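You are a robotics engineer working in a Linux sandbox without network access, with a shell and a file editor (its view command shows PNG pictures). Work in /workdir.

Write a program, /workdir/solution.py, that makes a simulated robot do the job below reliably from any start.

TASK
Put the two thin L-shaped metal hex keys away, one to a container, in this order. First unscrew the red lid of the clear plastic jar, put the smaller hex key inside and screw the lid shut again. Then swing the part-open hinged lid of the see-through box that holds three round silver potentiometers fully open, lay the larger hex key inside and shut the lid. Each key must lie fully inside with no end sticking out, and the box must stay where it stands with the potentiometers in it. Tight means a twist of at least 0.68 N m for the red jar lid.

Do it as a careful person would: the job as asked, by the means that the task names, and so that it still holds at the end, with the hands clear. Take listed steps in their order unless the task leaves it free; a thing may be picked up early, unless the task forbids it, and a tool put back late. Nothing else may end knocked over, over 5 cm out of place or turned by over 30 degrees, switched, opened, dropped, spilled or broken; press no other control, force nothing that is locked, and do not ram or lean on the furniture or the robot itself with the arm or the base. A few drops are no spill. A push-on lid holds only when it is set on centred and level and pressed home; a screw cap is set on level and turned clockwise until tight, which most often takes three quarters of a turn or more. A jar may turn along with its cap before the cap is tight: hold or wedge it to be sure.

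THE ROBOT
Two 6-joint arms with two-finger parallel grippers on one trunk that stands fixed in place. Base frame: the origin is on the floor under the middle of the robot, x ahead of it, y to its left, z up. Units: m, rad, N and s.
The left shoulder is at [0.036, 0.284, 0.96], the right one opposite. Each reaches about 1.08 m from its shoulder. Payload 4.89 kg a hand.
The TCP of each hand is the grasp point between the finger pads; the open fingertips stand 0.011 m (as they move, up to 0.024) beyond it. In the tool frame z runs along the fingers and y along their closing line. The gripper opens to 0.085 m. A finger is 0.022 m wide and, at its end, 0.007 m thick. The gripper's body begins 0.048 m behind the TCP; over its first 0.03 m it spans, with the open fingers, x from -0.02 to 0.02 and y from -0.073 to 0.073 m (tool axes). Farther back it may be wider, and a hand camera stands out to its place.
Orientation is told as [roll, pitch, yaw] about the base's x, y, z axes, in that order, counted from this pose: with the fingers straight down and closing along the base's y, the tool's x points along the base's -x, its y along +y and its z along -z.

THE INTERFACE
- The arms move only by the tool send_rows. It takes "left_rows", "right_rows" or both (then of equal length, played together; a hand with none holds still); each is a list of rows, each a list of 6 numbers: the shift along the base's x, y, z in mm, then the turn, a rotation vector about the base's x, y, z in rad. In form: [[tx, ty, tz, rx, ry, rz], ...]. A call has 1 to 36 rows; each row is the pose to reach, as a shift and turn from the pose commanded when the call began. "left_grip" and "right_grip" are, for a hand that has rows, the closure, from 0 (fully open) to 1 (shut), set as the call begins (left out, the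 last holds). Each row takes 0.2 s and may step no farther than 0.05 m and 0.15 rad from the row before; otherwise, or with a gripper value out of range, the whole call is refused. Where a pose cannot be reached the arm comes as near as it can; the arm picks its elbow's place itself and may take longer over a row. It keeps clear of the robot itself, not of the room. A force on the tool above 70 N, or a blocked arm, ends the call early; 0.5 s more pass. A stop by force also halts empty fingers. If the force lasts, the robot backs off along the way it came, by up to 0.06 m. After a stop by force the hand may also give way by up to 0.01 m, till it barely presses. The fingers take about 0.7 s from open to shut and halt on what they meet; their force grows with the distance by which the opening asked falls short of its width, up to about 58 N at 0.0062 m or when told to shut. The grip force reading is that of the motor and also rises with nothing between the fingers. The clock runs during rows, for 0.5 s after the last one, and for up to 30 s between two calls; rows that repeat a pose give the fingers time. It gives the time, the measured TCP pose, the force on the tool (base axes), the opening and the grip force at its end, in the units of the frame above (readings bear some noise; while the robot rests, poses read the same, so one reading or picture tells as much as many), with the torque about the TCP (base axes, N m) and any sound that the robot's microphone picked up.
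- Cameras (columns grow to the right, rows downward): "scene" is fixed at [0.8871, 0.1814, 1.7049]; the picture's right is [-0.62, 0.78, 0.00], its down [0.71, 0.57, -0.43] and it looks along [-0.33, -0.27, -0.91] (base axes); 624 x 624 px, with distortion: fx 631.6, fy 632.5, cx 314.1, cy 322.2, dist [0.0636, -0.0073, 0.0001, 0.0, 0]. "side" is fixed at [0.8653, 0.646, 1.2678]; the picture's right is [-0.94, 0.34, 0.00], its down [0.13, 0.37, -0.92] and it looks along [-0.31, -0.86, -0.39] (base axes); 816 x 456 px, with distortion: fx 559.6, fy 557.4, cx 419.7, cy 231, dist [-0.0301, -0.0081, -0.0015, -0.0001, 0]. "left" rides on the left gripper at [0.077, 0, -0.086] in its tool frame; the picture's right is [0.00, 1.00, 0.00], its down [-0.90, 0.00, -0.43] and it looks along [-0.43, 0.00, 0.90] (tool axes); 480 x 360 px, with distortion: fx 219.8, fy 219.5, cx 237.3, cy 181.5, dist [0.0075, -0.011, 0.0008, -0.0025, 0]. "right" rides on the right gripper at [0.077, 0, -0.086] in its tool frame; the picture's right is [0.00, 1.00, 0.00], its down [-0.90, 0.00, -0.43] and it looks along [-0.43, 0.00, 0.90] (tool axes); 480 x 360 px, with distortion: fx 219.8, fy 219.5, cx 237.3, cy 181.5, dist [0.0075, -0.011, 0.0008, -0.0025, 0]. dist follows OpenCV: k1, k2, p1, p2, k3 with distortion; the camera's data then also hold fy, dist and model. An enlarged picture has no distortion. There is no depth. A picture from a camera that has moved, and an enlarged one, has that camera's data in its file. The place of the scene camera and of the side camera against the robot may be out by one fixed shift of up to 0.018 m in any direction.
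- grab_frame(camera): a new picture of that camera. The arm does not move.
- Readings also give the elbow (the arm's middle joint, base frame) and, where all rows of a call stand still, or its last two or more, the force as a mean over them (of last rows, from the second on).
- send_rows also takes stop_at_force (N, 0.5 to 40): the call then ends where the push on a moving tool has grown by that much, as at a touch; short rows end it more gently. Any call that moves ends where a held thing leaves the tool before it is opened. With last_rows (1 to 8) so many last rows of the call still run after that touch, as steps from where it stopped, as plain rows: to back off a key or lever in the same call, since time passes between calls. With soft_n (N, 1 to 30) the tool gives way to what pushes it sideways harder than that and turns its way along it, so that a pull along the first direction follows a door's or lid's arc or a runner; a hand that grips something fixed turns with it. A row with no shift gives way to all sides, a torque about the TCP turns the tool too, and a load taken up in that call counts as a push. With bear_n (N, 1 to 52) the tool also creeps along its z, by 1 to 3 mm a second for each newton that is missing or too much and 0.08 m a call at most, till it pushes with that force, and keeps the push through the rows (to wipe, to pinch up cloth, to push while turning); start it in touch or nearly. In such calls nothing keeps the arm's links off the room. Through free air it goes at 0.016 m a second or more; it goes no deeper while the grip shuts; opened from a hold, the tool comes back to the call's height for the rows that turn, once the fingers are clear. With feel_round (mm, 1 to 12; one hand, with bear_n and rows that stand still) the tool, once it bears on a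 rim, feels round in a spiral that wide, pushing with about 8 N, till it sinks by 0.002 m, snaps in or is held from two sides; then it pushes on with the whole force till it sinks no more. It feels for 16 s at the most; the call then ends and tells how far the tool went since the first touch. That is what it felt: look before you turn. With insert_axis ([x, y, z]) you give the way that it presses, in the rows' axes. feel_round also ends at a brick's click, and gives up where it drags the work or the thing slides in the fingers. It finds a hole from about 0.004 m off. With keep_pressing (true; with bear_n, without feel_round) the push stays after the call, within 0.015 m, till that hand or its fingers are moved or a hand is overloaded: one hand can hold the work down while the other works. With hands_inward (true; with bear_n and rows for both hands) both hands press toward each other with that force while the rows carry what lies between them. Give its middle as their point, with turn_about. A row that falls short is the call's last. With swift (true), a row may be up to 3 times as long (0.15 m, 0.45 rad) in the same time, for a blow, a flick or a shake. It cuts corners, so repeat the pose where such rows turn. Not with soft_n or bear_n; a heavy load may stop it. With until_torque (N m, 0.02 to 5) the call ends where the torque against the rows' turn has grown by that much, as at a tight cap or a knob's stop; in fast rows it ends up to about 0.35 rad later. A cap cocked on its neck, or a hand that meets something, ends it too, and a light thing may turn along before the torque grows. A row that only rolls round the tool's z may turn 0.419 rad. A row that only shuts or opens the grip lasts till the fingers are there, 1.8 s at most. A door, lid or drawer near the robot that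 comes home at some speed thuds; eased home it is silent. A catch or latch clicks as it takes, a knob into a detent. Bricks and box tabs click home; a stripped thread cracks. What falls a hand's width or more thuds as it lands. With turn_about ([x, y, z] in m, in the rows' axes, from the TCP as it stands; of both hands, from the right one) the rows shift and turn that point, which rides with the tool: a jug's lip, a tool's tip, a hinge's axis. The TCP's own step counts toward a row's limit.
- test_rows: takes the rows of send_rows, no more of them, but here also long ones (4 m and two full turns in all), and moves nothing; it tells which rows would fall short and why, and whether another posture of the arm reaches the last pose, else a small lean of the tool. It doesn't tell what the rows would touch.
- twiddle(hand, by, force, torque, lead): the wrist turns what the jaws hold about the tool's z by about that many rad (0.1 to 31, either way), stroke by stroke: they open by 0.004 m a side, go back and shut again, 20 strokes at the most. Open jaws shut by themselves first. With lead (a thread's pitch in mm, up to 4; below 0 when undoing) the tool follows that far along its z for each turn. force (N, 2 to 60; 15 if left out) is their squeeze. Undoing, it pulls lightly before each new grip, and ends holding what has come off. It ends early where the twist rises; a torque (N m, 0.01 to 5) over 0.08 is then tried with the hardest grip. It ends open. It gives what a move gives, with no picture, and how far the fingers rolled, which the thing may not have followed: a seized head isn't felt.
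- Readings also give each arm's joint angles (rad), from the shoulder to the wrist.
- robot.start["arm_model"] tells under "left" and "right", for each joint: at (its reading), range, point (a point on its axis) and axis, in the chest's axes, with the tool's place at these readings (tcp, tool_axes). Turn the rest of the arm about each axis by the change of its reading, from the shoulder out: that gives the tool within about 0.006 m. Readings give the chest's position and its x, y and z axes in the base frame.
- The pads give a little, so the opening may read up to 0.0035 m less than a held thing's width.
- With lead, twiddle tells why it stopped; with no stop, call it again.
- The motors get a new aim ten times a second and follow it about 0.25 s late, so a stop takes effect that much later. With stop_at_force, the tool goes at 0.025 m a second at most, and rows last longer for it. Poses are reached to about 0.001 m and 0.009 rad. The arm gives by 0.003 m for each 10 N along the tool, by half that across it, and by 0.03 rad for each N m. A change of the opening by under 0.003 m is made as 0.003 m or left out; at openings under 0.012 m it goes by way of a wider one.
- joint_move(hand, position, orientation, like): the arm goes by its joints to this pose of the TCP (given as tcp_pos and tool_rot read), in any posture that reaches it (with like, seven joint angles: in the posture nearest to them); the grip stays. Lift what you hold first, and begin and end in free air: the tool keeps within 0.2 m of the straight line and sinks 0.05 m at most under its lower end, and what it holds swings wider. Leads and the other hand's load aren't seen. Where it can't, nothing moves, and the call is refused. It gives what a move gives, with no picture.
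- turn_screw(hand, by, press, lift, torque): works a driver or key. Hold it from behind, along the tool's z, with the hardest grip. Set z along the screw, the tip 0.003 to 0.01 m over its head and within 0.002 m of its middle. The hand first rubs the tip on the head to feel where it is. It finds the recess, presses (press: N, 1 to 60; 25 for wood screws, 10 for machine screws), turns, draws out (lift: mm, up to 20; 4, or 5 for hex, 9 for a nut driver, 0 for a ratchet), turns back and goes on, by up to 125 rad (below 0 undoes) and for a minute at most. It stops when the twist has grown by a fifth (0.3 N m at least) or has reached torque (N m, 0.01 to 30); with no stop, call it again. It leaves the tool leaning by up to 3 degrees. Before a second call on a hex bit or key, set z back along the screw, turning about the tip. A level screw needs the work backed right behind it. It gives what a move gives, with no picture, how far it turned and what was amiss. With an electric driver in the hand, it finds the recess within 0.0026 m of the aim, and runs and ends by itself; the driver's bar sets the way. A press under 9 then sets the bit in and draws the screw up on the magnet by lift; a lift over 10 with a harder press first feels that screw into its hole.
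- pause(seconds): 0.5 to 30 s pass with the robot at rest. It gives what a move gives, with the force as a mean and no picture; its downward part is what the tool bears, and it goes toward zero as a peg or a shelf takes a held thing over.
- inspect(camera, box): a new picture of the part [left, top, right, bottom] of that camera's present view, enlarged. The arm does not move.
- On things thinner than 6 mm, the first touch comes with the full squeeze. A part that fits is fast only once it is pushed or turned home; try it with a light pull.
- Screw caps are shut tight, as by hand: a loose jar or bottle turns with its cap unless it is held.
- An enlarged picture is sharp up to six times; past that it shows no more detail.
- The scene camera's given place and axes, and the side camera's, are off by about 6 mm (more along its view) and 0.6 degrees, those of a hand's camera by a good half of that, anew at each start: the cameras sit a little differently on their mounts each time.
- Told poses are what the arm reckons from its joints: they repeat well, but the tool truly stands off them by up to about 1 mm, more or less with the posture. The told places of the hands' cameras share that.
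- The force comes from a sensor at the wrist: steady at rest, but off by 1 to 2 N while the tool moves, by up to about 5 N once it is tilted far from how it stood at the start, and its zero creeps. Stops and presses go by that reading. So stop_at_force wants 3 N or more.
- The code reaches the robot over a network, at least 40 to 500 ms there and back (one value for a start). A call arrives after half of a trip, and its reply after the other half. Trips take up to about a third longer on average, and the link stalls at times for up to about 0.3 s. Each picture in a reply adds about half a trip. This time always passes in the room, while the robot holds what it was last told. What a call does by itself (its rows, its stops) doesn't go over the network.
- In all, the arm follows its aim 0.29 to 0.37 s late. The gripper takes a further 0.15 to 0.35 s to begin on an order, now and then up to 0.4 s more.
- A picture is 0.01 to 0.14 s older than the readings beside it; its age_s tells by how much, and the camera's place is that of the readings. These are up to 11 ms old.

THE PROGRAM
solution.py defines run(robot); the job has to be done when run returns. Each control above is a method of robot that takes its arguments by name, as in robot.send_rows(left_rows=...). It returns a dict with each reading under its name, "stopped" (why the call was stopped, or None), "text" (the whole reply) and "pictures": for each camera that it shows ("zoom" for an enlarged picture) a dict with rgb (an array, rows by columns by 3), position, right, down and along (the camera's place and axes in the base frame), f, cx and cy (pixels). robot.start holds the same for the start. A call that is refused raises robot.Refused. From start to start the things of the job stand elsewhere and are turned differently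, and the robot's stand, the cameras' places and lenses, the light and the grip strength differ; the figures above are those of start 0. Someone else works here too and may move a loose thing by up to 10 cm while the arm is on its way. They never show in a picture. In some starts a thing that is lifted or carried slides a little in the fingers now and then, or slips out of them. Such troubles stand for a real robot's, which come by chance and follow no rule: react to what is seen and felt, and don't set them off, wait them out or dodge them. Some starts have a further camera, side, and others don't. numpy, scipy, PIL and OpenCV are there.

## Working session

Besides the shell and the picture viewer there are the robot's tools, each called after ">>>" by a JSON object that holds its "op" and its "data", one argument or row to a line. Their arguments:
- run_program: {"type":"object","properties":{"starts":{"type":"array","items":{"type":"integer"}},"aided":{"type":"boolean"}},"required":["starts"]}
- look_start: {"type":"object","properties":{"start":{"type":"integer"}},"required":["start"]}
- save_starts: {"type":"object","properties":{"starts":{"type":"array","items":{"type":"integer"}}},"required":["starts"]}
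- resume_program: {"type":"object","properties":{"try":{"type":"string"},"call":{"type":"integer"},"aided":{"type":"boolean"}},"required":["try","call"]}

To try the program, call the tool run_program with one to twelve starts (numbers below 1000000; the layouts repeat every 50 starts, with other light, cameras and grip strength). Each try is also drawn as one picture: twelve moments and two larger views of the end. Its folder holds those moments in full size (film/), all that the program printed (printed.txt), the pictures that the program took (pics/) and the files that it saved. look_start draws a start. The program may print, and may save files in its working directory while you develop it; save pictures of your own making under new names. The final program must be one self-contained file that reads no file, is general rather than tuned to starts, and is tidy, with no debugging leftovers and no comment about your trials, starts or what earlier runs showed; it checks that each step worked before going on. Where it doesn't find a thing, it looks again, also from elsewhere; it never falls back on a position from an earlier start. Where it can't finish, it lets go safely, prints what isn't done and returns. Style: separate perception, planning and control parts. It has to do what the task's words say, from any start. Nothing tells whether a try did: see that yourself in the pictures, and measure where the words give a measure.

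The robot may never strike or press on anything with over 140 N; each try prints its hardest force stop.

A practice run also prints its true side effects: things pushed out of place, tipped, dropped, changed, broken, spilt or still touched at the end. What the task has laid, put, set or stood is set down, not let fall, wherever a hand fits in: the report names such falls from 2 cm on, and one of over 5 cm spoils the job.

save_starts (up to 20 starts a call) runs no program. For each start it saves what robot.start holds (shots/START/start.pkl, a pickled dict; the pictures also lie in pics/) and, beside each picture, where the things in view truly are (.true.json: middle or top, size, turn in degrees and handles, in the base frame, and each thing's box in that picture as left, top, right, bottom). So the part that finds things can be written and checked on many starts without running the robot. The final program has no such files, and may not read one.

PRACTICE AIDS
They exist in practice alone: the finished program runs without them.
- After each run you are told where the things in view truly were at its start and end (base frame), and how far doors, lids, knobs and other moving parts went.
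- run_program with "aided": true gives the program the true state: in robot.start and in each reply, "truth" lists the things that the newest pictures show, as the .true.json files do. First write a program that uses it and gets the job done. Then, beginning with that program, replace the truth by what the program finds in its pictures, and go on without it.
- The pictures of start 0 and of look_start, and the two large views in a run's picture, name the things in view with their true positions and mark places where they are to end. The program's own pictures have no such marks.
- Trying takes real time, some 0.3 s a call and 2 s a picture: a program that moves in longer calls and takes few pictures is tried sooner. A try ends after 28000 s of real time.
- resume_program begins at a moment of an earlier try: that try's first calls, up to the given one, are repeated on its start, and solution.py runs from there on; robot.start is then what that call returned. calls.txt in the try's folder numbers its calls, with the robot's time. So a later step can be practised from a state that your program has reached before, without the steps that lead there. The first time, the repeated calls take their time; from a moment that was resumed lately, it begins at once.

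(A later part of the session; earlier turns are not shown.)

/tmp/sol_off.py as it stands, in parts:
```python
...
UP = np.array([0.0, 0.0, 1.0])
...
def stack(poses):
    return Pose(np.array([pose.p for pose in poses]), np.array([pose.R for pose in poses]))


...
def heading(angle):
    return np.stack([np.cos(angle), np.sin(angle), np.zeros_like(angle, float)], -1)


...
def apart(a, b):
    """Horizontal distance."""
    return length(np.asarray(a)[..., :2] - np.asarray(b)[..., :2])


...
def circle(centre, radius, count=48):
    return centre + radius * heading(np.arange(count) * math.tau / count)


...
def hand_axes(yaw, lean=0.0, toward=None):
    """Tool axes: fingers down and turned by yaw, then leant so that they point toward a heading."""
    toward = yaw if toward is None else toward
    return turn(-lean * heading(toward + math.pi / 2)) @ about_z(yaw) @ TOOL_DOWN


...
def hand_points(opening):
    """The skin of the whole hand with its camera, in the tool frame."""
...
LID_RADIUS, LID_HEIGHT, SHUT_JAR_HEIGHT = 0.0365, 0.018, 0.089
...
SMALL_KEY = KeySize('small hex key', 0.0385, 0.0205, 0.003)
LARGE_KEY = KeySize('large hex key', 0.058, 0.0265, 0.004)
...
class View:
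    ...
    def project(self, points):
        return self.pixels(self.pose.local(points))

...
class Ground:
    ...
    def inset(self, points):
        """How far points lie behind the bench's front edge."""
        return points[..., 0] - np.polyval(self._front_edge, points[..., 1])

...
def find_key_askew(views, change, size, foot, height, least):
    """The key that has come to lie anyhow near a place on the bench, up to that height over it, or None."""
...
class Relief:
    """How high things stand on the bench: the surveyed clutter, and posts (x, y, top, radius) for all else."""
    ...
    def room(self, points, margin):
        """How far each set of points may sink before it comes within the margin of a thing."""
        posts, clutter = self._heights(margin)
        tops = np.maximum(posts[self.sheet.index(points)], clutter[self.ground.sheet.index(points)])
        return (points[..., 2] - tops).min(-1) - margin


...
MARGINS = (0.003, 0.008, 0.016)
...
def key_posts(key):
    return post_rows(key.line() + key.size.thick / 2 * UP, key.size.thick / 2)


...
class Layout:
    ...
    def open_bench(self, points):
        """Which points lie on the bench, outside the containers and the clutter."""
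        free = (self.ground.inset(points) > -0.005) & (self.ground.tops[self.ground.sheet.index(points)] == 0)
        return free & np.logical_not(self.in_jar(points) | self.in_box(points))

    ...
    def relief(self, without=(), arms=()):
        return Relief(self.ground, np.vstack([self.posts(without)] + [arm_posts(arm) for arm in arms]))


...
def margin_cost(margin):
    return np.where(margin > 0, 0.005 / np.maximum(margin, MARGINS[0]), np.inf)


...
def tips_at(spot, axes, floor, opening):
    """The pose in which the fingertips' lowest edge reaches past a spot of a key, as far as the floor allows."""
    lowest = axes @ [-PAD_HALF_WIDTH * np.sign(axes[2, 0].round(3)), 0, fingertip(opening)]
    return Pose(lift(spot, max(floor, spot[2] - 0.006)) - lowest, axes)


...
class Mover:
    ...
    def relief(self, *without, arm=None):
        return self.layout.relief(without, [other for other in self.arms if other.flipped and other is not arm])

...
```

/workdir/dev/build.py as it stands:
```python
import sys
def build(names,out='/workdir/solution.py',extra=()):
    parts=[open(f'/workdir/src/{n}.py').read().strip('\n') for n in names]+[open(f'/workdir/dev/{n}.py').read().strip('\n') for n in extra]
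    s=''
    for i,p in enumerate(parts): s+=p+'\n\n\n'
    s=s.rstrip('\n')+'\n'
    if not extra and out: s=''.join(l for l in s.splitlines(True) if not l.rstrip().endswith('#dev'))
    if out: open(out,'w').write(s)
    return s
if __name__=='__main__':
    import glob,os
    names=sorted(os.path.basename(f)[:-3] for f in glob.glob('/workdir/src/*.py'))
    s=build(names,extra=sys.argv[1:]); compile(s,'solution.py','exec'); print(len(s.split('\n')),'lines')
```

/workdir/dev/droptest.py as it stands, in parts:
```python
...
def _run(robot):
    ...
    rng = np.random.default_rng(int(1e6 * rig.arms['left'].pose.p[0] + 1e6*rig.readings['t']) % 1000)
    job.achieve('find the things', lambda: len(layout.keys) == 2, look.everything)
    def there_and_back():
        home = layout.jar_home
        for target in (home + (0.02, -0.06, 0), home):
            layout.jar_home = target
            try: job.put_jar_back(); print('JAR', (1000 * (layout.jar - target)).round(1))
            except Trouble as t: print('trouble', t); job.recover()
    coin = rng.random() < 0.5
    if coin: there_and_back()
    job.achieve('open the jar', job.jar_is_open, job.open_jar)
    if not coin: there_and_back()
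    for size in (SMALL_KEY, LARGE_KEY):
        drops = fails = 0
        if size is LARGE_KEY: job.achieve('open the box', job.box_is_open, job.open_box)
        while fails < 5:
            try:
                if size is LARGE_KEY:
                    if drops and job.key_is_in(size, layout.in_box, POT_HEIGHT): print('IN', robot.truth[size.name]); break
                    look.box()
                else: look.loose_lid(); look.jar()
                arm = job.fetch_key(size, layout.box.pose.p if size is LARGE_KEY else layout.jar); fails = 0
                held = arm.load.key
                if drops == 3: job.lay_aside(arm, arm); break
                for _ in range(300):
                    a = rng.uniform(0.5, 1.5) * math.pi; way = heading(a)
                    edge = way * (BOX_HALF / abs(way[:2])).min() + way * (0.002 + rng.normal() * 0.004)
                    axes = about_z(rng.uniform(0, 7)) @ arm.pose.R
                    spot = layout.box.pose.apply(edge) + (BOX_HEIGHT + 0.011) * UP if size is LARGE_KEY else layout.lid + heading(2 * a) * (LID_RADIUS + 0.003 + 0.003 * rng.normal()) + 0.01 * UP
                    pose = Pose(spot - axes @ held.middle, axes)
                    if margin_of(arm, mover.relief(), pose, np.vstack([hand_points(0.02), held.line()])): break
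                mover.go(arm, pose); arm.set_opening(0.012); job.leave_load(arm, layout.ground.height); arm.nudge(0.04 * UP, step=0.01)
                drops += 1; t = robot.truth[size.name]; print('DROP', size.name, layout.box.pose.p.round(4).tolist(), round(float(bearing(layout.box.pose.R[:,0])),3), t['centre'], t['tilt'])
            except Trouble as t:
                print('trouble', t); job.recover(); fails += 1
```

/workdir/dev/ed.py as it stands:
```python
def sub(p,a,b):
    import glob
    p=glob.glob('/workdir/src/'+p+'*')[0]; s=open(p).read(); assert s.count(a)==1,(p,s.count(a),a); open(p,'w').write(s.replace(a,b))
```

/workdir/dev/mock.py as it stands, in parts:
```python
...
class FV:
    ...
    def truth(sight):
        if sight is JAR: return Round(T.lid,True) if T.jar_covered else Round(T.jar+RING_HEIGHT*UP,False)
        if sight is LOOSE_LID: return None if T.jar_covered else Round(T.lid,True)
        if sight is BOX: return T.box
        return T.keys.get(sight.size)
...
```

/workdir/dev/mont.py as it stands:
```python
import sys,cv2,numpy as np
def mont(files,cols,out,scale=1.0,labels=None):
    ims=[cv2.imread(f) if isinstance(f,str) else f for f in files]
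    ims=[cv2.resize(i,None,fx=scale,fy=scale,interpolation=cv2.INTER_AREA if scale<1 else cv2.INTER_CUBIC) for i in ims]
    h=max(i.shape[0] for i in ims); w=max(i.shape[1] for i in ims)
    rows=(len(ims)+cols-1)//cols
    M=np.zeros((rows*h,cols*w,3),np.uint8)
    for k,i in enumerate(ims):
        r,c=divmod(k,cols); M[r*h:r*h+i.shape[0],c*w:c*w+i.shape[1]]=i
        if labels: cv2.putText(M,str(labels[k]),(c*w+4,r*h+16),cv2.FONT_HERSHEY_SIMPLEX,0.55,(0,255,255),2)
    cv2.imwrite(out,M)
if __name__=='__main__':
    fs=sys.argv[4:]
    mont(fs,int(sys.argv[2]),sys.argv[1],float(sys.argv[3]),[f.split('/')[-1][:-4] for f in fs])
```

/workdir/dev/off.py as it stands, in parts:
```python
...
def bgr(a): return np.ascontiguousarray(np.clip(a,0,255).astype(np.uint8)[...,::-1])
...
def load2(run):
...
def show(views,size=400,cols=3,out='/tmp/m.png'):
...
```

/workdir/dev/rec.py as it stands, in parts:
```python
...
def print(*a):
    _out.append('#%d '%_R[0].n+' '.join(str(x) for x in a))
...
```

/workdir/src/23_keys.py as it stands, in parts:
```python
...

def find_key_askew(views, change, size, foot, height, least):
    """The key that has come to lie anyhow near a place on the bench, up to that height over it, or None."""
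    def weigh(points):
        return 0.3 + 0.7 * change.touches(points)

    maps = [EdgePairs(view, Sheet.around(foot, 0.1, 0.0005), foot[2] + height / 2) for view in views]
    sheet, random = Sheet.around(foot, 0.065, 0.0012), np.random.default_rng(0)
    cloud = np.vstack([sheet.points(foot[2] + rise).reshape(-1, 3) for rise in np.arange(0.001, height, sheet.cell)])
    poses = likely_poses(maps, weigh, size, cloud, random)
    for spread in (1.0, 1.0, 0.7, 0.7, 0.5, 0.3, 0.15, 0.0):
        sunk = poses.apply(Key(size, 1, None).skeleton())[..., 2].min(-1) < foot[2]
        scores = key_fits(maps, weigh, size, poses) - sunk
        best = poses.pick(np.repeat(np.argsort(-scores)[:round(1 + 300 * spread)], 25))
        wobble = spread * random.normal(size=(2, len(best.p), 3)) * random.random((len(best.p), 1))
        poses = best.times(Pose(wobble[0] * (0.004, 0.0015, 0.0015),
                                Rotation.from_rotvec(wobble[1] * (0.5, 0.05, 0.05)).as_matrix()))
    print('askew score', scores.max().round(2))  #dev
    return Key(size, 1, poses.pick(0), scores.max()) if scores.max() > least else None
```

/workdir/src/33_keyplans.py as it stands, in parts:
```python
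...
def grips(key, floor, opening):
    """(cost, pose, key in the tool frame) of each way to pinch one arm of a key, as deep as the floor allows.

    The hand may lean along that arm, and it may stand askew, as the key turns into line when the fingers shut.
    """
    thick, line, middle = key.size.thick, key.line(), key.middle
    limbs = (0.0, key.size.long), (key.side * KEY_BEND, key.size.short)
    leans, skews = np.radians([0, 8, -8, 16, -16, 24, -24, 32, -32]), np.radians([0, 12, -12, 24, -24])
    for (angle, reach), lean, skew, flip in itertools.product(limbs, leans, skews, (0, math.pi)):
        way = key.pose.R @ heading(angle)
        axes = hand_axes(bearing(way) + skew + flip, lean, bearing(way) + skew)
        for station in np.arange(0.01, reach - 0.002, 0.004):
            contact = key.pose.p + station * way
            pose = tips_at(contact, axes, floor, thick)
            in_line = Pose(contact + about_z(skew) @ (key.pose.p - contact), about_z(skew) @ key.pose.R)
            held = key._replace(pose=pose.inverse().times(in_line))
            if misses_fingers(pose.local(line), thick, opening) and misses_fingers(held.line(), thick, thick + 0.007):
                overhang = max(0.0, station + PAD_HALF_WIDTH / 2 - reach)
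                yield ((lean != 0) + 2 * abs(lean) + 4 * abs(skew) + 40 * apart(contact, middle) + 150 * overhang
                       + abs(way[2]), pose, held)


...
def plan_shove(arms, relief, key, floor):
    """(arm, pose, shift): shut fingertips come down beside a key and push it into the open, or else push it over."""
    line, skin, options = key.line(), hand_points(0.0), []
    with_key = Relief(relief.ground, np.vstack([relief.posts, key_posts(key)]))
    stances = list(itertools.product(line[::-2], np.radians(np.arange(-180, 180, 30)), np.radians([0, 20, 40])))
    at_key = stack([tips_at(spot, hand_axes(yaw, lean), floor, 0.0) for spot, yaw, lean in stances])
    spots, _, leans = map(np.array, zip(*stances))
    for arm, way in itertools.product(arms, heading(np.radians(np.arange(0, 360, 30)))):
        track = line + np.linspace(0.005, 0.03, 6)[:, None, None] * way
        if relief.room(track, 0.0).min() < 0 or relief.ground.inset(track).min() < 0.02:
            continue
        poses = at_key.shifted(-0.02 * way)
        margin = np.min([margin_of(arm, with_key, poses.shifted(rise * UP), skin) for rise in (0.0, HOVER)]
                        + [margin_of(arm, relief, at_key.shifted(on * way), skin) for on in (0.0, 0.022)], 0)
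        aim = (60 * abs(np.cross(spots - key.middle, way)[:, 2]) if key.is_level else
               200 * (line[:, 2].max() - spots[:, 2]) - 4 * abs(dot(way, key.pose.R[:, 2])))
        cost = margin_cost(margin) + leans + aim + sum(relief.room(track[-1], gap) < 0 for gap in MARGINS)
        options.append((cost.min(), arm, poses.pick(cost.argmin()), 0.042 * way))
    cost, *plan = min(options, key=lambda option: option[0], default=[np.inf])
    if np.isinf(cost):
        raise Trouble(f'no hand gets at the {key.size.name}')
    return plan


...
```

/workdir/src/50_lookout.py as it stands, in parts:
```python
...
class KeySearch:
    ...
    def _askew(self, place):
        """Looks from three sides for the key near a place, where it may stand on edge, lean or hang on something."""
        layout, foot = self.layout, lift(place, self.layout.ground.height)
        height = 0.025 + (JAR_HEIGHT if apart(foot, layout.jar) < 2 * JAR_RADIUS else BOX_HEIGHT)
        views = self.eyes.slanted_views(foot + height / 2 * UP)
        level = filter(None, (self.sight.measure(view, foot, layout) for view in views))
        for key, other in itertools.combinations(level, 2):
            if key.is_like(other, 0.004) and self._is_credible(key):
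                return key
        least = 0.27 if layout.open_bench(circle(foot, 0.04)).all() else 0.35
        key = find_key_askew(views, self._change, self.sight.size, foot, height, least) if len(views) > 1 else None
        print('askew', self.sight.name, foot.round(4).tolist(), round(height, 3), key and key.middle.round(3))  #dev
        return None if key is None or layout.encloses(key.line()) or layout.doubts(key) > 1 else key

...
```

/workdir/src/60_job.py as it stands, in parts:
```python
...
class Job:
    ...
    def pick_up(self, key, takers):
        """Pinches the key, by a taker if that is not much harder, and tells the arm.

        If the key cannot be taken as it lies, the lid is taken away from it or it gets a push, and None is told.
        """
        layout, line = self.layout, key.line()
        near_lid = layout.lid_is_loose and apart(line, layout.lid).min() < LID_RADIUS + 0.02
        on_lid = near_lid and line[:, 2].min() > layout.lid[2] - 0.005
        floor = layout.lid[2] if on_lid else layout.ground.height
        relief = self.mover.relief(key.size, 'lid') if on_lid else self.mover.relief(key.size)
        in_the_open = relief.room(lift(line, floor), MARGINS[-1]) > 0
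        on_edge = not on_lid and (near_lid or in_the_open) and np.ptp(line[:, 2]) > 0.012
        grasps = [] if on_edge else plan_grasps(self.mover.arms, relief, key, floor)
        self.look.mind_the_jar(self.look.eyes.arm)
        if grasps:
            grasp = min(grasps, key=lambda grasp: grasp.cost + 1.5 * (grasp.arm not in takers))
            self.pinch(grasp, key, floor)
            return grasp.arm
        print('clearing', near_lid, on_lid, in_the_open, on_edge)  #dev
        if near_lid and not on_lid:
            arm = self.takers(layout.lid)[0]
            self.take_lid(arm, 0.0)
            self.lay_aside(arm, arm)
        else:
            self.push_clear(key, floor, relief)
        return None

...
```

```bash
cd /workdir && cat > /tmp/e1.py <<'EOF'
exec(open('/workdir/dev/ed.py').read())
sub('60','''        on_lid = near_lid and line[:, 2].min() > layout.lid[2] - 0.005
''','''        on_lid = near_lid and ((apart(line, layout.lid) < LID_RADIUS) & (line[:, 2] > layout.lid[2] - 0.005)).sum() > 4
''')
sub('33','''            contact = key.pose.p + station * way
            pose = tips_at''','''            contact = key.pose.p + station * way
            if contact[2] < floor - 0.002:
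                break
            pose = tips_at''')
sub('33','''    """(arm, pose, shift): shut fingertips come down beside a key and push it into the open, or else push it over."""
    line, skin, options = key.line(), hand_points(0.0), []
    with_key = Relief(relief.ground, np.vstack([relief.posts, key_posts(key)]))
    stances = list(itertools.product(line[::-2], np.radians(np.arange(-180, 180, 30)), np.radians([0, 20, 40])))
    at_key = stack([tips_at(spot, hand_axes(yaw, lean), floor, 0.0) for spot, yaw, lean in stances])
    spots, _, leans = map(np.array, zip(*stances))
    for arm, way in itertools.product(arms, heading(np.radians(np.arange(0, 360, 30)))):
        track = line + np.linspace(0.005, 0.03, 6)[:, None, None] * way
        if relief.room(track, 0.0).min() < 0 or relief.ground.inset(track).min() < 0.02:
            continue
''','''    """(arm, pose, shift): shut fingertips come down beside a key and push it into the open, or else push it over.

    Where the key is close to a wall, the fingers stand aside and push it along with their edge.
    """
    line, skin, options = key.line(), hand_points(0.0), []
    with_key = Relief(relief.ground, np.vstack([relief.posts, key_posts(key)]))
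    ways, styles = np.radians(np.arange(-180, 180, 30)), ((0, 0), (0.35, 0), (0.7, 0), (0, 0.0125), (0, 0.0105))
    stances = [(spot, yaw, *style) for spot, yaw, style in itertools.product(line[::-2], ways, styles)]
    at_key = stack([tips_at(spot + aside * heading(yaw), hand_axes(yaw, lean), floor, 0.0)
                    for spot, yaw, lean, aside in stances])
    spots, _, leans, asides = map(np.array, zip(*stances))
    for arm, way in itertools.product(arms, heading(ways)):
        track = line + np.linspace(0.005, 0.03, 6)[:, None, None] * way
        blocked = relief.room(track + circle(0 * UP, 0.003, 8)[:, None, None], 0.0).max(0) < 0
        if blocked.any() or relief.ground.inset(track).min() < 0.02:
            continue
''')
sub('33','''        cost = margin_cost(margin) + leans + aim + sum(relief.room(track[-1], gap) < 0 for gap in MARGINS)
''','''        hemmed_in = sum(relief.room(track[-1], gap) < 0 for gap in MARGINS)
        ahead = np.mean(relief.room((line + 0.06 * way)[:, None], MARGINS[1]) < 0)
        cost = margin_cost(margin) + leans + 400 * asides + aim + hemmed_in + 4 * ahead
''')
sub('50','''        least = 0.27 if layout.open_bench(circle(foot, 0.04)).all() else 0.35
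        key = find_key_askew(views, self._change, self.sight.size, foot, height, least) if len(views) > 1 else None
''','''        key = find_key_askew(views, self._change, self.sight.size, foot, height) if len(views) > 1 else None
''')
sub('23','def find_key_askew(views, change, size, foot, height, least):','def find_key_askew(views, change, size, foot, height):')
sub('23','if scores.max() > least else None','if scores.max() > 0.4 else None')
EOF
python /tmp/e1.py; export OMP_NUM_THREADS=1; python /tmp/c1.py level 80 & (sleep 3; python /tmp/c1.py edge 60); wait; cat /tmp/b18.py; python /tmp/b18.py 030_start61 030_start82 030_start88 2>&1 | tail -5 | cut -c1-900
```

```text
level [(('grasp', np.float64(-1.6)), 17), (('grasp', np.float64(1.6)), 16), (('grasp', np.float64(3.1)), 42), (('shove', np.float64(-1.6)), 2), (('shove', np.float64(3.1)), 3)] 78
edge [(('grasp', np.float64(-1.6)), 4), (('grasp', np.float64(1.6)), 4), (('grasp', np.float64(3.1)), 17), (('none', np.float64(-1.6)), 5), (('none', np.float64(1.6)), 2), (('shove', np.float64(-1.6)), 6), (('shove', np.float64(1.6)), 7), (('shove', np.float64(3.1)), 15)] 163
exec(open('/workdir/dev/off.py').read())
import re
for run in sys.argv[1:]:
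    log,ex=getlog(run); T={e['call']:e['truth'] for e in log}; sc=None; good=[];bad=[];none=[]
    for l in open(f'runs/{run}/out.txt'):
        m=re.match(r'#(\d+) askew score ([-\d.]+)',l)
        if m: sc=float(m[2]); continue
        m=re.match(r'#(\d+) askew (\w+ hex key) \[(.*?)\] [\d.]+ (.*)',l)
        if m:
            t=np.array(T[int(m[1])][m[2]]['centre']); foot=np.array(eval(m[3]))
            if m[4].strip()=='None': none.append((int(m[1]),sc,round(1000*apart(foot,t))))
            else:
                d=length(np.array([float(x) for x in m[4].strip('[] \n').split()])-t); (good if d<0.012 else bad).append((int(m[1]),sc)+((round(1000*d),) if d>0.012 else ()))
    print(run,'\n good',good,'\n bad',bad,'\n none near',[n for n in none if n[2]<50],'\n none far',[n[1] for n in none if n[2]>=50])
030_start88 
 good [(169, 0.57), (340, 0.63), (376, 0.59), (420, 0.63), (456, 0.58), (532, 0.62), (568, 0.59), (612, 0.65), (648, 0.6), (692, 0.65), (734, 0.6), (765, 0.57), (871, 0.72), (1987, 0.49), (2026, 0.54), (2074, 0.53), (2095, 0.58), (2113, 0.57), (2134, 0.53), (2152, 0.56)] 
 bad [(202, 0.35, 196), (230, 0.34, 195), (257, 0.35, 196), (263, 0.33, 188), (290, 0.35, 192), (296, 0.33, 184), (328, 0.35, 197), (334, 0.31, 189), (414, 0.35, 188), (488, 0.27, 148), (520, 0.33, 189), (526, 0.34, 186), (606, 0.35, 186), (686, 0.34, 198), (929, 0.45, 896), (966, 0.38, 926), (1004, 0.33, 956), (1032, 0.35, 955), (1059, 0.35, 956), (1065, 0.33, 956), (1071, 0.44, 899), (1113, 0.38, 925), (1151, 0.34, 955), (1157, 0.44, 900), (1193, 0.4, 926), (1231, 0.34, 956), (1237, 0.43, 898), (1273, 0.39, 926), (1317, 0.34, 955), (1323, 0.44, 899), (1359, 0.38, 925), (1397, 0.32, 958), (1425, 0.36, 959), (1452, 0.36, 958), (1458, 0.34, 958), (1464, 0.44, 899), (1506, 0.38, 925), (1544,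 0.34, 957), (1550, 0.44, 900), (1586, 0.39, 926), (1624, 0.34, 957), (1630, 0.43, 900), (1666, 0.38, 923), (1710, 0.33, 958), (1716, 0.45, 900), (1752, 0.39, 926), (1790, 0.32, 958), (1796, 0.43, 901),
 none near [] 
 none far [0.11, 0.25, 0.12, 0.12, 0.26, 0.12, 0.26, 0.11, 0.13, 0.26, 0.12, 0.22, 0.14, 0.23, 0.12, 0.26, 0.12, 0.23, 0.13, 0.23, 0.17, 0.23, 0.11, 0.24, 0.13, 0.25, 0.13, 0.22]
```

```bash
cd /workdir && cat > /tmp/e2.py <<'EOF'
exec(open('/workdir/dev/ed.py').read())
sub('33','''            if contact[2] < floor - 0.002:
                break
''','''            if contact[2] < floor - 0.002:
                continue
''')
s=open('/workdir/dev/droptest.py').read()
s=s.replace('''    coin = rng.random() < 0.5
    if coin: there_and_back()
''','').replace('''    if not coin: there_and_back()
''','')
s=s.replace("while fails < 5:","n0 = robot.n\n        while fails < 4 and robot.n < n0 + (330 if size is SMALL_KEY else 450):")
s=s.replace("if drops == 3:","if drops == (4 if size is SMALL_KEY else 7):")
s=s.replace("way * (0.002 + rng.normal() * 0.004)","way * (0.005 + rng.normal() * 0.003)")
s=s.replace("layout.lid + heading(2 * a) *","layout.lid + heading(2 * a if layout.ground.inset(layout.lid) > 0.13 else a - math.pi) *")
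open('/workdir/dev/droptest.py','w').write(s)
EOF
python /tmp/e2.py; python dev/build.py rec droptest
```

```text
2627 lines
```

>>> {"op": "run_program", "data": {
  "starts": [61,88],
  "aided": true
}}

```text
start 61: the program ran to its end; ended at 1826 s after 931 calls; force stops 0; side effects: none; picture: runs/032_start61/film.png
truly, at the start (base frame, m): plastic jar middle [0.77, -0.22, 0.903], turned -90.0 degrees; small hex key middle [0.649, -0.104, 0.862], turned -69.0 degrees; clear box lid middle [0.781, -0.02, 0.922], turned to 49.7 degrees (shut 0.0, open 120.0); large hex key middle [0.628, 0.145, 0.862], turned 41.0 degrees; clear parts box middle [0.77, -0.02, 0.878], turned -90.0 degrees; red jar lid middle [0.77, -0.22, 0.94], turned -90.0 degrees
truly, at the end (base frame, m): plastic jar middle [0.77, -0.221, 0.903], turned -90.0 degrees; small hex key middle [0.703, -0.3, 0.868], turned 41.0 degrees; clear box lid middle [0.815, -0.021, 0.925], turned to 119.9 degrees (shut 0.0, open 120.0); large hex key middle [0.699, 0.143, 0.862], turned -72.0 degrees; clear parts box middle [0.768, -0.021, 0.878], turned -91.0 degrees; potentiometer shaft middle [0.772, 0.012, 0.887], turned to 0.0 degrees (shut 0.0, open 300.0); volume potentiometer middle [0.769, 0.012, 0.873], turned -91.0 degrees; tape hook middle [0.693, 0.302, 0.872], slid to -0.0 (shut 0.0, open 0.045); potentiometer shaft middle [0.772, -0.019, 0.887], turned to 0.0 degrees (shut 0.0, open 300.0); volume potentiometer middle [0.769, -0.02, 0.873], turned -83.0 degrees; small tape measure middle [0.715, 0.334, 0.873], turned -90.0 degrees; potentiometer shaft middle [0.772, -0.05, 0.887], turned to 0.0 degrees (shut 0.0, open 300.0); mahogany chip middle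 [0.9, 0.19, 0.865], turned -75.0 degrees; volume potentiometer middle [0.769, -0.051, 0.873], turned -75.0 degrees; tester switch middle [0.889, 0.046, 0.88], turned to -12.0 degrees (shut -12.0, open 12.0); coil tester middle [0.94, 0.09, 0.881], turned -90.0 degrees
truly, parts that move: clear box lid turns from 0 (shut) to 120 (open) degrees: 49.7 at the start, 49.7 to 120 on the way, 119.9 at the end; long clamp handle turns from -540 (shut) to 1440 (open) degrees: -100 at the start, -100 to -100 on the way, -100 at the end; long clamp head slides from -40 (shut) to 39 (open) mm: 0 at the start, 0 to 0 on the way, 0 at the end; long clamp jaw slides from -3 (shut) to 8 (open) mm: -0.5 at the start, -0.5 to -0.5 on the way, -0.5 at the end; vice jaw slides from 0 (shut) to 100 (open) mm: -0 at the start, -0 to -0 on the way, -0 at the end; tape hook slides from 0 (shut) to 45 (open) mm: -0 at the start, -0 to -0 on the way, -0 at the end; potentiometer shaft turns from 0 (shut) to 300 (open) degrees: -0 at the start, -0 to -0 on the way, 0 at the end; potentiometer shaft turns from 0 (shut) to 300 (open) degrees: 0 at the start, 0 to 0 on the way, 0 at the end

start 88: the program ran to its end; ended at 1732 s after 815 calls; force stops 0; side effects: none; picture: runs/032_start88/film.png
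truly, at the start (base frame, m): plastic jar middle [0.82, -0.22, 0.903], turned -90.0 degrees; small hex key middle [0.683, 0.005, 0.862], turned -24.0 degrees; clear box lid middle [0.831, -0.02, 0.922], turned to 49.7 degrees (shut 0.0, open 120.0); large hex key middle [0.688, -0.072, 0.862], turned 95.0 degrees; clear parts box middle [0.82, -0.02, 0.878], turned -90.0 degrees; red jar lid middle [0.82, -0.22, 0.94], turned -90.0 degrees
truly, at the end (base frame, m): plastic jar middle [0.801, -0.278, 0.903], turned -91.0 degrees; small hex key middle [0.879, -0.17, 0.862], turned 133.0 degrees; clear box lid middle [0.868, -0.02, 0.925], turned to 120.0 degrees (shut 0.0, open 120.0); large hex key middle [0.813, 0.04, 0.88], turned -74.0 degrees; clear parts box middle [0.82, -0.02, 0.878], turned -90.0 degrees; potentiometer shaft middle [0.823, 0.011, 0.887], turned to 0.0 degrees (shut 0.0, open 300.0); potentiometer shaft middle [0.823, -0.019, 0.887], turned to 0.0 degrees (shut 0.0, open 300.0); volume potentiometer middle [0.82, 0.011, 0.873], turned -90.0 degrees; volume potentiometer middle [0.82, -0.02, 0.873], turned -82.0 degrees; potentiometer shaft middle [0.823, -0.05, 0.887], turned to 0.0 degrees (shut 0.0, open 300.0); volume potentiometer middle [0.82, -0.051, 0.873], turned -74.0 degrees; tester switch middle [0.939, 0.046, 0.88], turned to -12.0 degrees (shut -12.0, open 12.0); coil tester middle [0.99, 0.09, 0.881], turned -90.0 degrees; cream spare pickup middle [0.995, 0.005, 0.87], turned 2.0 degrees; red jar lid middle [0.754, -0.162, 0.869], turned -52.0 degrees; white spare pickup middle [0.995, -0.035, 0.87], turned -3.0 degrees
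truly, parts that move: clear box lid turns from 0 (shut) to 120 (open) degrees: 49.7 at the start, 49.7 to 120 on the way, 120 at the end; long clamp handle turns from -540 (shut) to 1440 (open) degrees: -100 at the start, -100 to -100 on the way, -100 at the end; long clamp head slides from -40 (shut) to 39 (open) mm: 0 at the start, 0 to 0 on the way, 0 at the end; long clamp jaw slides from -3 (shut) to 8 (open) mm: -0.5 at the start, -0.5 to -0.5 on the way, -0.5 at the end; vice jaw slides from 0 (shut) to 100 (open) mm: -0 at the start, -0 to -0 on the way, -0 at the end; potentiometer shaft turns from 0 (shut) to 300 (open) degrees: -0 at the start, -0 to -0 on the way, 0 at the end; tape hook slides from 0 (shut) to 45 (open) mm: -0 at the start, -0 to -0 on the way, -0 at the end; potentiometer shaft turns from 0 (shut) to 300 (open) degrees: 0 at the start, 0 to 0 on the way, 0 at the end
```

```bash
cd /workdir && python dev/build.py >/dev/null; for s in 61 88; do echo == $s; grep -v "askew score\|hover look\|changed places\|holder\|flap\|find 0" runs/032_start$s/out.txt | sed 's/hex key//; s/\[0\.[78][0-9]*, -0\.0[0-9]*, 0\.8[56][0-9]*\] [-0-9.]* \[/[/' | cut -c1-130; done; python /tmp/b18.py 032_start61 032_start88 | cut -c1-600
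```

```text
== 61
#46 Done: find the things.
#94 Done: open the jar.
#122 DROP small  [0.703, -0.3, 0.868] 90
#143 askew small  [0.7057, -0.3233, 0.8589] 0.061 [ 0.694 -0.307  0.866]
#144 clearing False False True True
#166 askew small  [0.6815, -0.3003, 0.8589] 0.061 [ 0.694 -0.307  0.867]
#167 clearing False False True True
#201 askew small  [0.7081, -0.2866, 0.8589] 0.061 [ 0.705 -0.299  0.866]
#201 trouble the small  does not lie as it seemed to
#221 askew small  [0.7046, -0.2988, 0.8589] 0.061 [ 0.694 -0.306  0.867]
#227 askew small  [0.7019, -0.3014, 0.8589] 0.061 [ 0.694 -0.306  0.867]
#259 trouble the small  is not to be seen
#280 askew small  [0.7046, -0.2988, 0.8589] 0.061 [ 0.695 -0.306  0.867]
#281 clearing False False True True
#304 askew small  [0.6875, -0.2944, 0.8589] 0.061 [ 0.695 -0.306  0.867]
#305 clearing False False True True
#326 askew small  [0.6877, -0.2937, 0.8589] 0.061 [ 0.695 -0.306  0.866]
#332 askew small  [0.7018, -0.3015, 0.8589] 0.061 [ 0.694 -0.306  0.868]
#364 trouble the small  is not to be seen
#398 askew small  [0.7079, -0.2865, 0.8589] 0.061 [ 0.705 -0.299  0.866]
#398 trouble the small  does not lie as it seemed to
#407 Done: open the box.
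#434 DROP large  [0.771, -0.11, 0.871] 90
#451 askew large  [ 0.772 -0.107  0.864]
#469 askew large  [0.7717, -0.1075, 0.8589] 0.061 [ 0.772 -0.107  0.865]
#499 askew large  [0.6925, -0.1477, 0.8589] 0.061 [ 0.688 -0.15   0.868]
#500 clearing False False True True
#533 DROP large  [0.734, -0.031, 0.88] 110
#551 askew large  [ 0.729 -0.029  0.89 ]
#569 askew large  [ 0.732 -0.03   0.884]
#601 askew large  [0.66, -0.1215, 0.8589] 0.061 [ 0.666 -0.121  0.874]
#602 clearing False False True True
#633 DROP large  [0.789, -0.111, 0.862] 0
#661 DROP large  [0.677, -0.031, 0.862] 180
#693 DROP large  [0.705, -0.006, 0.862] 180
#727 DROP large  [0.73, -0.014, 0.879] 102
#747 askew large  [ 0.728 -0.014  0.884]
#769 askew large  [ 0.727 -0.019  0.885]
#802 askew large  [0.6451, 0.0048, 0.8589] 0.061 [0.65  0.008 0.873]
#804 clearing False False True True
#835 DROP large  [0.739, 0.064, 0.871] 90
#867 askew large  [0.7395, 0.0519, 0.8589] 0.061 [0.737 0.063 0.866]
#899 askew large  [0.7023, 0.1408, 0.8589] 0.061 [0.707 0.141 0.866]
#901 clearing False False True True
== 88
#42 Done: find the things.
#88 Done: open the jar.
#117 DROP small  [0.741, -0.397, 0.874] 90
#138 askew small  [0.7388, -0.4009, 0.8603] 0.061 [ 0.742 -0.398  0.877]
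#140 jar seems moved
#142 trouble the jar has been moved
#162 askew small  [0.7422, -0.3983, 0.8603] 0.061 [ 0.742 -0.398  0.877]
#193 askew small  [0.8232, -0.4359, 0.8603] 0.061 [ 0.823 -0.429  0.87 ]
#195 clearing False False True True
#224 DROP small  [0.748, -0.397, 0.862] 180
#245 askew small  [0.7469, -0.3983, 0.8603] 0.061 [ 0.75  -0.399  0.864]
#246 clearing True False False False
#283 DROP small  [0.784, -0.152, 0.874] 87
#305 askew small  [0.7927, -0.1521, 0.8603] 0.061 [ 0.783 -0.151  0.879]
#338 askew small  [0.8587, -0.1698, 0.8603] 0.061 [ 0.854 -0.17   0.87 ]
#339 clearing False False True True
#367 DROP small  [0.791, -0.126, 0.862] 0
#396 trouble the right hand did not get to [ 0.884 -0.146  0.9  ]: stopped in row 11 (right hand): the held thing left the tool; t
#437 second opinion [120.  83. 120.]
#437 Done: open the box.
#443 second opinion [120.  83. 120.]
#467 DROP large  [0.772, -0.015, 0.862] 180
#484 second opinion [120.  82. 120.]
#489 clearing False False False False
#513 clearing False False False False
#544 trouble the large  is not in the right hand
#553 second opinion [120.  83. 120.]
#570 DROP large  [0.813, 0.04, 0.88] 94
#588 askew large  [0.8083, 0.0411, 0.8603] 0.061 [0.809 0.044 0.891]
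#608 askew large  [0.8086, 0.044, 0.8603] 0.061 [0.807 0.047 0.89 ]
#619 trouble the right hand did not get hold of the large 
#642 askew large  [0.8071, 0.0468, 0.8603] 0.061 [0.808 0.045 0.891]
#662 askew large  [0.8084, 0.0446, 0.8603] 0.061 [0.807 0.047 0.89 ]
#673 trouble the right hand did not get hold of the large 
#696 askew large  [0.8071, 0.047, 0.8603] 0.061 [0.807 0.048 0.889]
#702 changed 72
#706 second opinion [120.  83. 120.]
#725 askew large  [0.8071, 0.047, 0.8603] 0.061 [0.806 0.047 0.89 ]
#731 askew large  [0.8137, 0.0494, 0.8603] 0.061 [0.808 0.046 0.89 ]
#762 trouble the large  is not to be seen
#782 askew large  [0.8071, 0.047, 0.8603] 0.061 [0.806 0.048 0.89 ]
#802 askew large  [0.8062, 0.0476, 0.8603] 0.061 [0.807 0.047 0.89 ]
#813 trouble the right hand did not get hold of the large 
032_start61 
 good [(143, 0.58), (166, 0.52), (201, 0.59), (221, 0.57), (227, 0.57), (280, 0.58), (304, 0.54), (326, 0.56), (332, 0.57), (398, 0.59), (451, 0.59), (469, 0.58), (499, 0.61), (551, 0.46), (569, 0.47), (601, 0.59), (747, 0.5), (769, 0.48), (802, 0.6), (867, 0.57), (899, 0.55)] 
 bad [] 
 none near [] 
 none far []
032_start88 
 good [(138, 0.53), (162, 0.53), (193, 0.55), (245, 0.56), (305, 0.5), (338, 0.55)] 
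 bad [(588, 0.52, 12), (608, 0.52, 14), (642, 0.51, 13), (662, 0.52, 14), (696, 0.51, 13), (725, 0.51, 14), (731, 0.51, 13), (782, 0.52, 15), (802, 0.5, 14)] 
 none near [] 
 none far []
```

```bash
cd /workdir && cat /tmp/b17.py; python dev/tr.py 032_start61 132 168 | cut -c1-170
```

```text
exec(open('/workdir/dev/off.py').read())
V,L=load2(sys.argv[1]); a,b=map(int,sys.argv[2:4])
ks=[k for k in V if isinstance(k,int) and a<=k<=b and (len(sys.argv)>4 or 'scene_views' not in V[k].tag)]
show([V[k] for k in ks][:15],size=330,cols=5)
132 anged_places/_change/changes_since/scene_views PIC scene
133 anged_places/_change/changes_since/scene_views PIC scene
134 anged_places/_change/changes_since/scene_views PIC scene
135 anged_places/_change/changes_since/scene_views PIC scene
136 ch_key/key/anywhere/near/_level/finds/_face/go r18 [761.0,-290.2,985.6] y10 w12.0
137 etch_key/key/anywhere/near/_level/finds/glance PIC right
138 ey/anywhere/near/_askew/slanted_views/_face/go r6 [761.5,-223.2,999.7] y9 w12.0
139 tch_key/key/anywhere/near/_askew/slanted_views PIC right
140 ey/anywhere/near/_askew/slanted_views/_face/go r8 [686.3,-327.0,999.8] y8 w12.0
141 tch_key/key/anywhere/near/_askew/slanted_views PIC right
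142 ey/anywhere/near/_askew/slanted_views/_face/go r8 [788.6,-401.5,999.3] y8 w12.0
143 tch_key/key/anywhere/near/_askew/slanted_views PIC right
144 fetch_key/pick_up/mind_the_jar/seems_moved PIC right
145 fetch_key/pick_up/push_clear/hover/set_opening r1 [787.8,-402.3,999.3] y8 w0.0
146 fetch_key/pick_up/push_clear/hover/go r21 [702.2,-319.7,927.5] y90 w0.0
147 ck_up/push_clear/shove/set_tips_down/come_down r4 [701.8,-320.7,909.1] y90 w0.0
148 k_up/push_clear/shove/set_tips_down/touch_down r5 [701.6,-320.7,902.6] y90 w0.0
149 fetch_key/pick_up/push_clear/shove r12 [664.6,-299.6,902.3] y90 w0.0
150 fetch_key/pick_up/push_clear/shove r4 [664.5,-299.6,927.4] y90 w0.0
151 ch_key/key/anywhere/near/_level/finds/_face/go r19 [740.7,-288.7,985.7] y11 w0.0
152 etch_key/key/anywhere/near/_level/finds/glance PIC right
153 _places/_change/changes_since/scene_views/park r18 [450.0,-450.1,1199.6] y0 w0.0
154 anged_places/_change/changes_since/scene_views PIC scene
155 anged_places/_change/changes_since/scene_views PIC scene
156 anged_places/_change/changes_since/scene_views PIC scene
157 anged_places/_change/changes_since/scene_views PIC scene
158 anged_places/_change/changes_since/scene_views PIC scene
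159 ch_key/key/anywhere/near/_level/finds/_face/go r18 [760.6,-290.2,986.5] y10 w0.0
160 etch_key/key/anywhere/near/_level/finds/glance PIC right
161 ey/anywhere/near/_askew/slanted_views/_face/go r7 [733.1,-198.8,999.2] y11 w0.0
162 tch_key/key/anywhere/near/_askew/slanted_views PIC right
163 ey/anywhere/near/_askew/slanted_views/_face/go r8 [662.0,-304.5,999.3] y11 w0.0
164 tch_key/key/anywhere/near/_askew/slanted_views PIC right
165 ey/anywhere/near/_askew/slanted_views/_face/go r8 [767.5,-375.0,999.2] y11 w0.0
166 tch_key/key/anywhere/near/_askew/slanted_views PIC right
167 fetch_key/pick_up/mind_the_jar/seems_moved PIC right
168 fetch_key/pick_up/push_clear/hover/go r23 [694.3,-329.0,929.3] y-90 w0.0
```

```bash
cd /workdir && cat > /tmp/c2.py <<'EOF'
exec(open('/workdir/dev/off.py').read())
run=sys.argv[1]; a,b=map(int,sys.argv[2:4]); size=SMALL_KEY if sys.argv[4]=='s' else LARGE_KEY; foot=np.array(eval(sys.argv[5]))
V,L=load2(run); vs=[V[k] for k in range(a,b+1) if k in V and 'slanted' in V[k].tag]
class C:
    def touches(s,p): return np.ones(p.shape[:-1])
t=vs[-1].truth[size.name]; print(t)
key=find_key_askew(vs,C(),size,foot,0.061); print(key.pose.p,key.line()[[0,-1]],key.pose.R[:,2])
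ims=[]
for v in vs:
    im=bgr(v.rgb).copy(); c=v.project(key.middle).astype(int); h=im.shape[0]//4
    im2=im.copy()
    for p in v.project(key.line()): cv2.circle(im2,tuple(int(x) for x in p),2,(0,0,255),-1)
    p=v.project(np.array(t['centre'])); cv2.circle(im2,tuple(int(x) for x in p),3,(0,255,0),-1)
    sl=np.s_[max(0,c[1]-h):c[1]+h,max(0,c[0]-h):c[0]+h]; ims+=[im2[sl]]
show(ims,size=450,cols=3)
pickle.dump((key.pose.p,key.pose.R),open('/tmp/key.pkl','wb'))
EOF
python /tmp/c2.py 032_start61 138 143 s "[0.7057,-0.3233,0.8589]"
```

```text
{'name': 'small hex key', 'centre': [0.703, -0.3, 0.868], 'size': [0.035, 0.04, 0.004], 'yaw': 41.0, 'tilt': 90, 'foot_top_z': [0.842, 0.894]}
askew score 0.58
[ 0.6835 -0.317   0.8629] [[ 0.7127 -0.2921  0.8606]
 [ 0.6836 -0.3126  0.8829]] [ 0.6473 -0.7449  0.1615]
```

View /tmp/m.png

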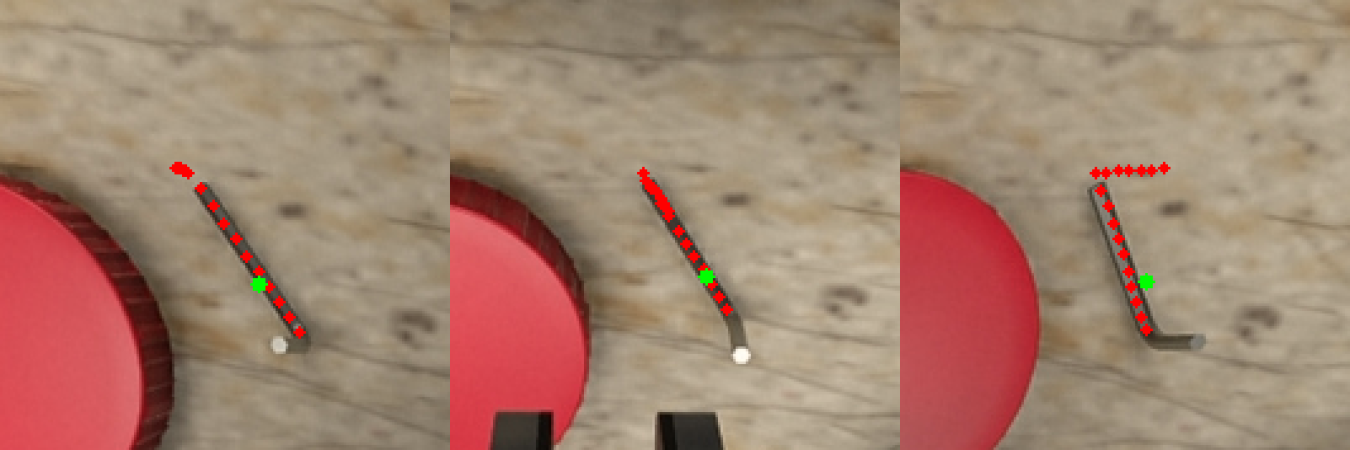

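```bash
cd /workdir && python /tmp/c2.py 032_start88 603 608 l "[0.8086,0.044,0.8603]"; python dev/tr.py 032_start88 609 622 | cut -c1-170
```

```text
{'name': 'large hex key', 'centre': [0.813, 0.04, 0.88], 'size': [0.053, 0.054, 0.004], 'yaw': -74.0, 'tilt': 94, 'foot_top_z': [0.848, 0.912]}
askew score 0.52
[0.8173 0.0326 0.9014] [[0.7978 0.0689 0.8605]
 [0.7973 0.0421 0.916 ]] [0.5997 0.7192 0.3509]
609 fetch_key/pick_up/mind_the_jar/seems_moved PIC left
610 fetch_key/pick_up/mind_the_jar/seems_moved PIC scene
611 fetch_key/pick_up/pinch/hover/set_opening r1 [449.5,-449.9,1200.0] y0 w19.9
612 fetch_key/pick_up/pinch/hover/go/park l24 [449.4,450.0,1199.4] y0 w0.0
613 fetch_key/pick_up/pinch/hover/go/park l1 [449.5,449.9,1199.5] y0 w0.0
614 fetch_key/pick_up/pinch/hover/go r24 [794.3,33.1,982.3] y-26 w19.9
615 fetch_key/pick_up/pinch/hover/go r3 [804.6,39.0,954.5] y-26 w19.9
616 etch_key/pick_up/pinch/set_tips_down/come_down r4 [803.7,38.9,936.6] y-26 w19.9
617 tch_key/pick_up/pinch/set_tips_down/touch_down r5 [803.6,38.9,929.8] y-26 w19.9
618 fetch_key/pick_up/pinch/grip_key/set_opening r1 [803.6,38.9,929.8] y-26 w0.0
619 fetch_key/pick_up/pinch/grip_key/set_opening r1 [803.6,38.9,929.8] y-26 w19.9
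620 recover/free_hand/set_opening r1 [803.6,38.9,929.8] y-26 w32.0
621 recover/free_hand r6 [803.5,38.9,969.8] y-26 w32.0
622 near_its_place/near/_level/finds/_face/go/park r24 [450.4,-449.9,1190.3] y-0 w32.0
```

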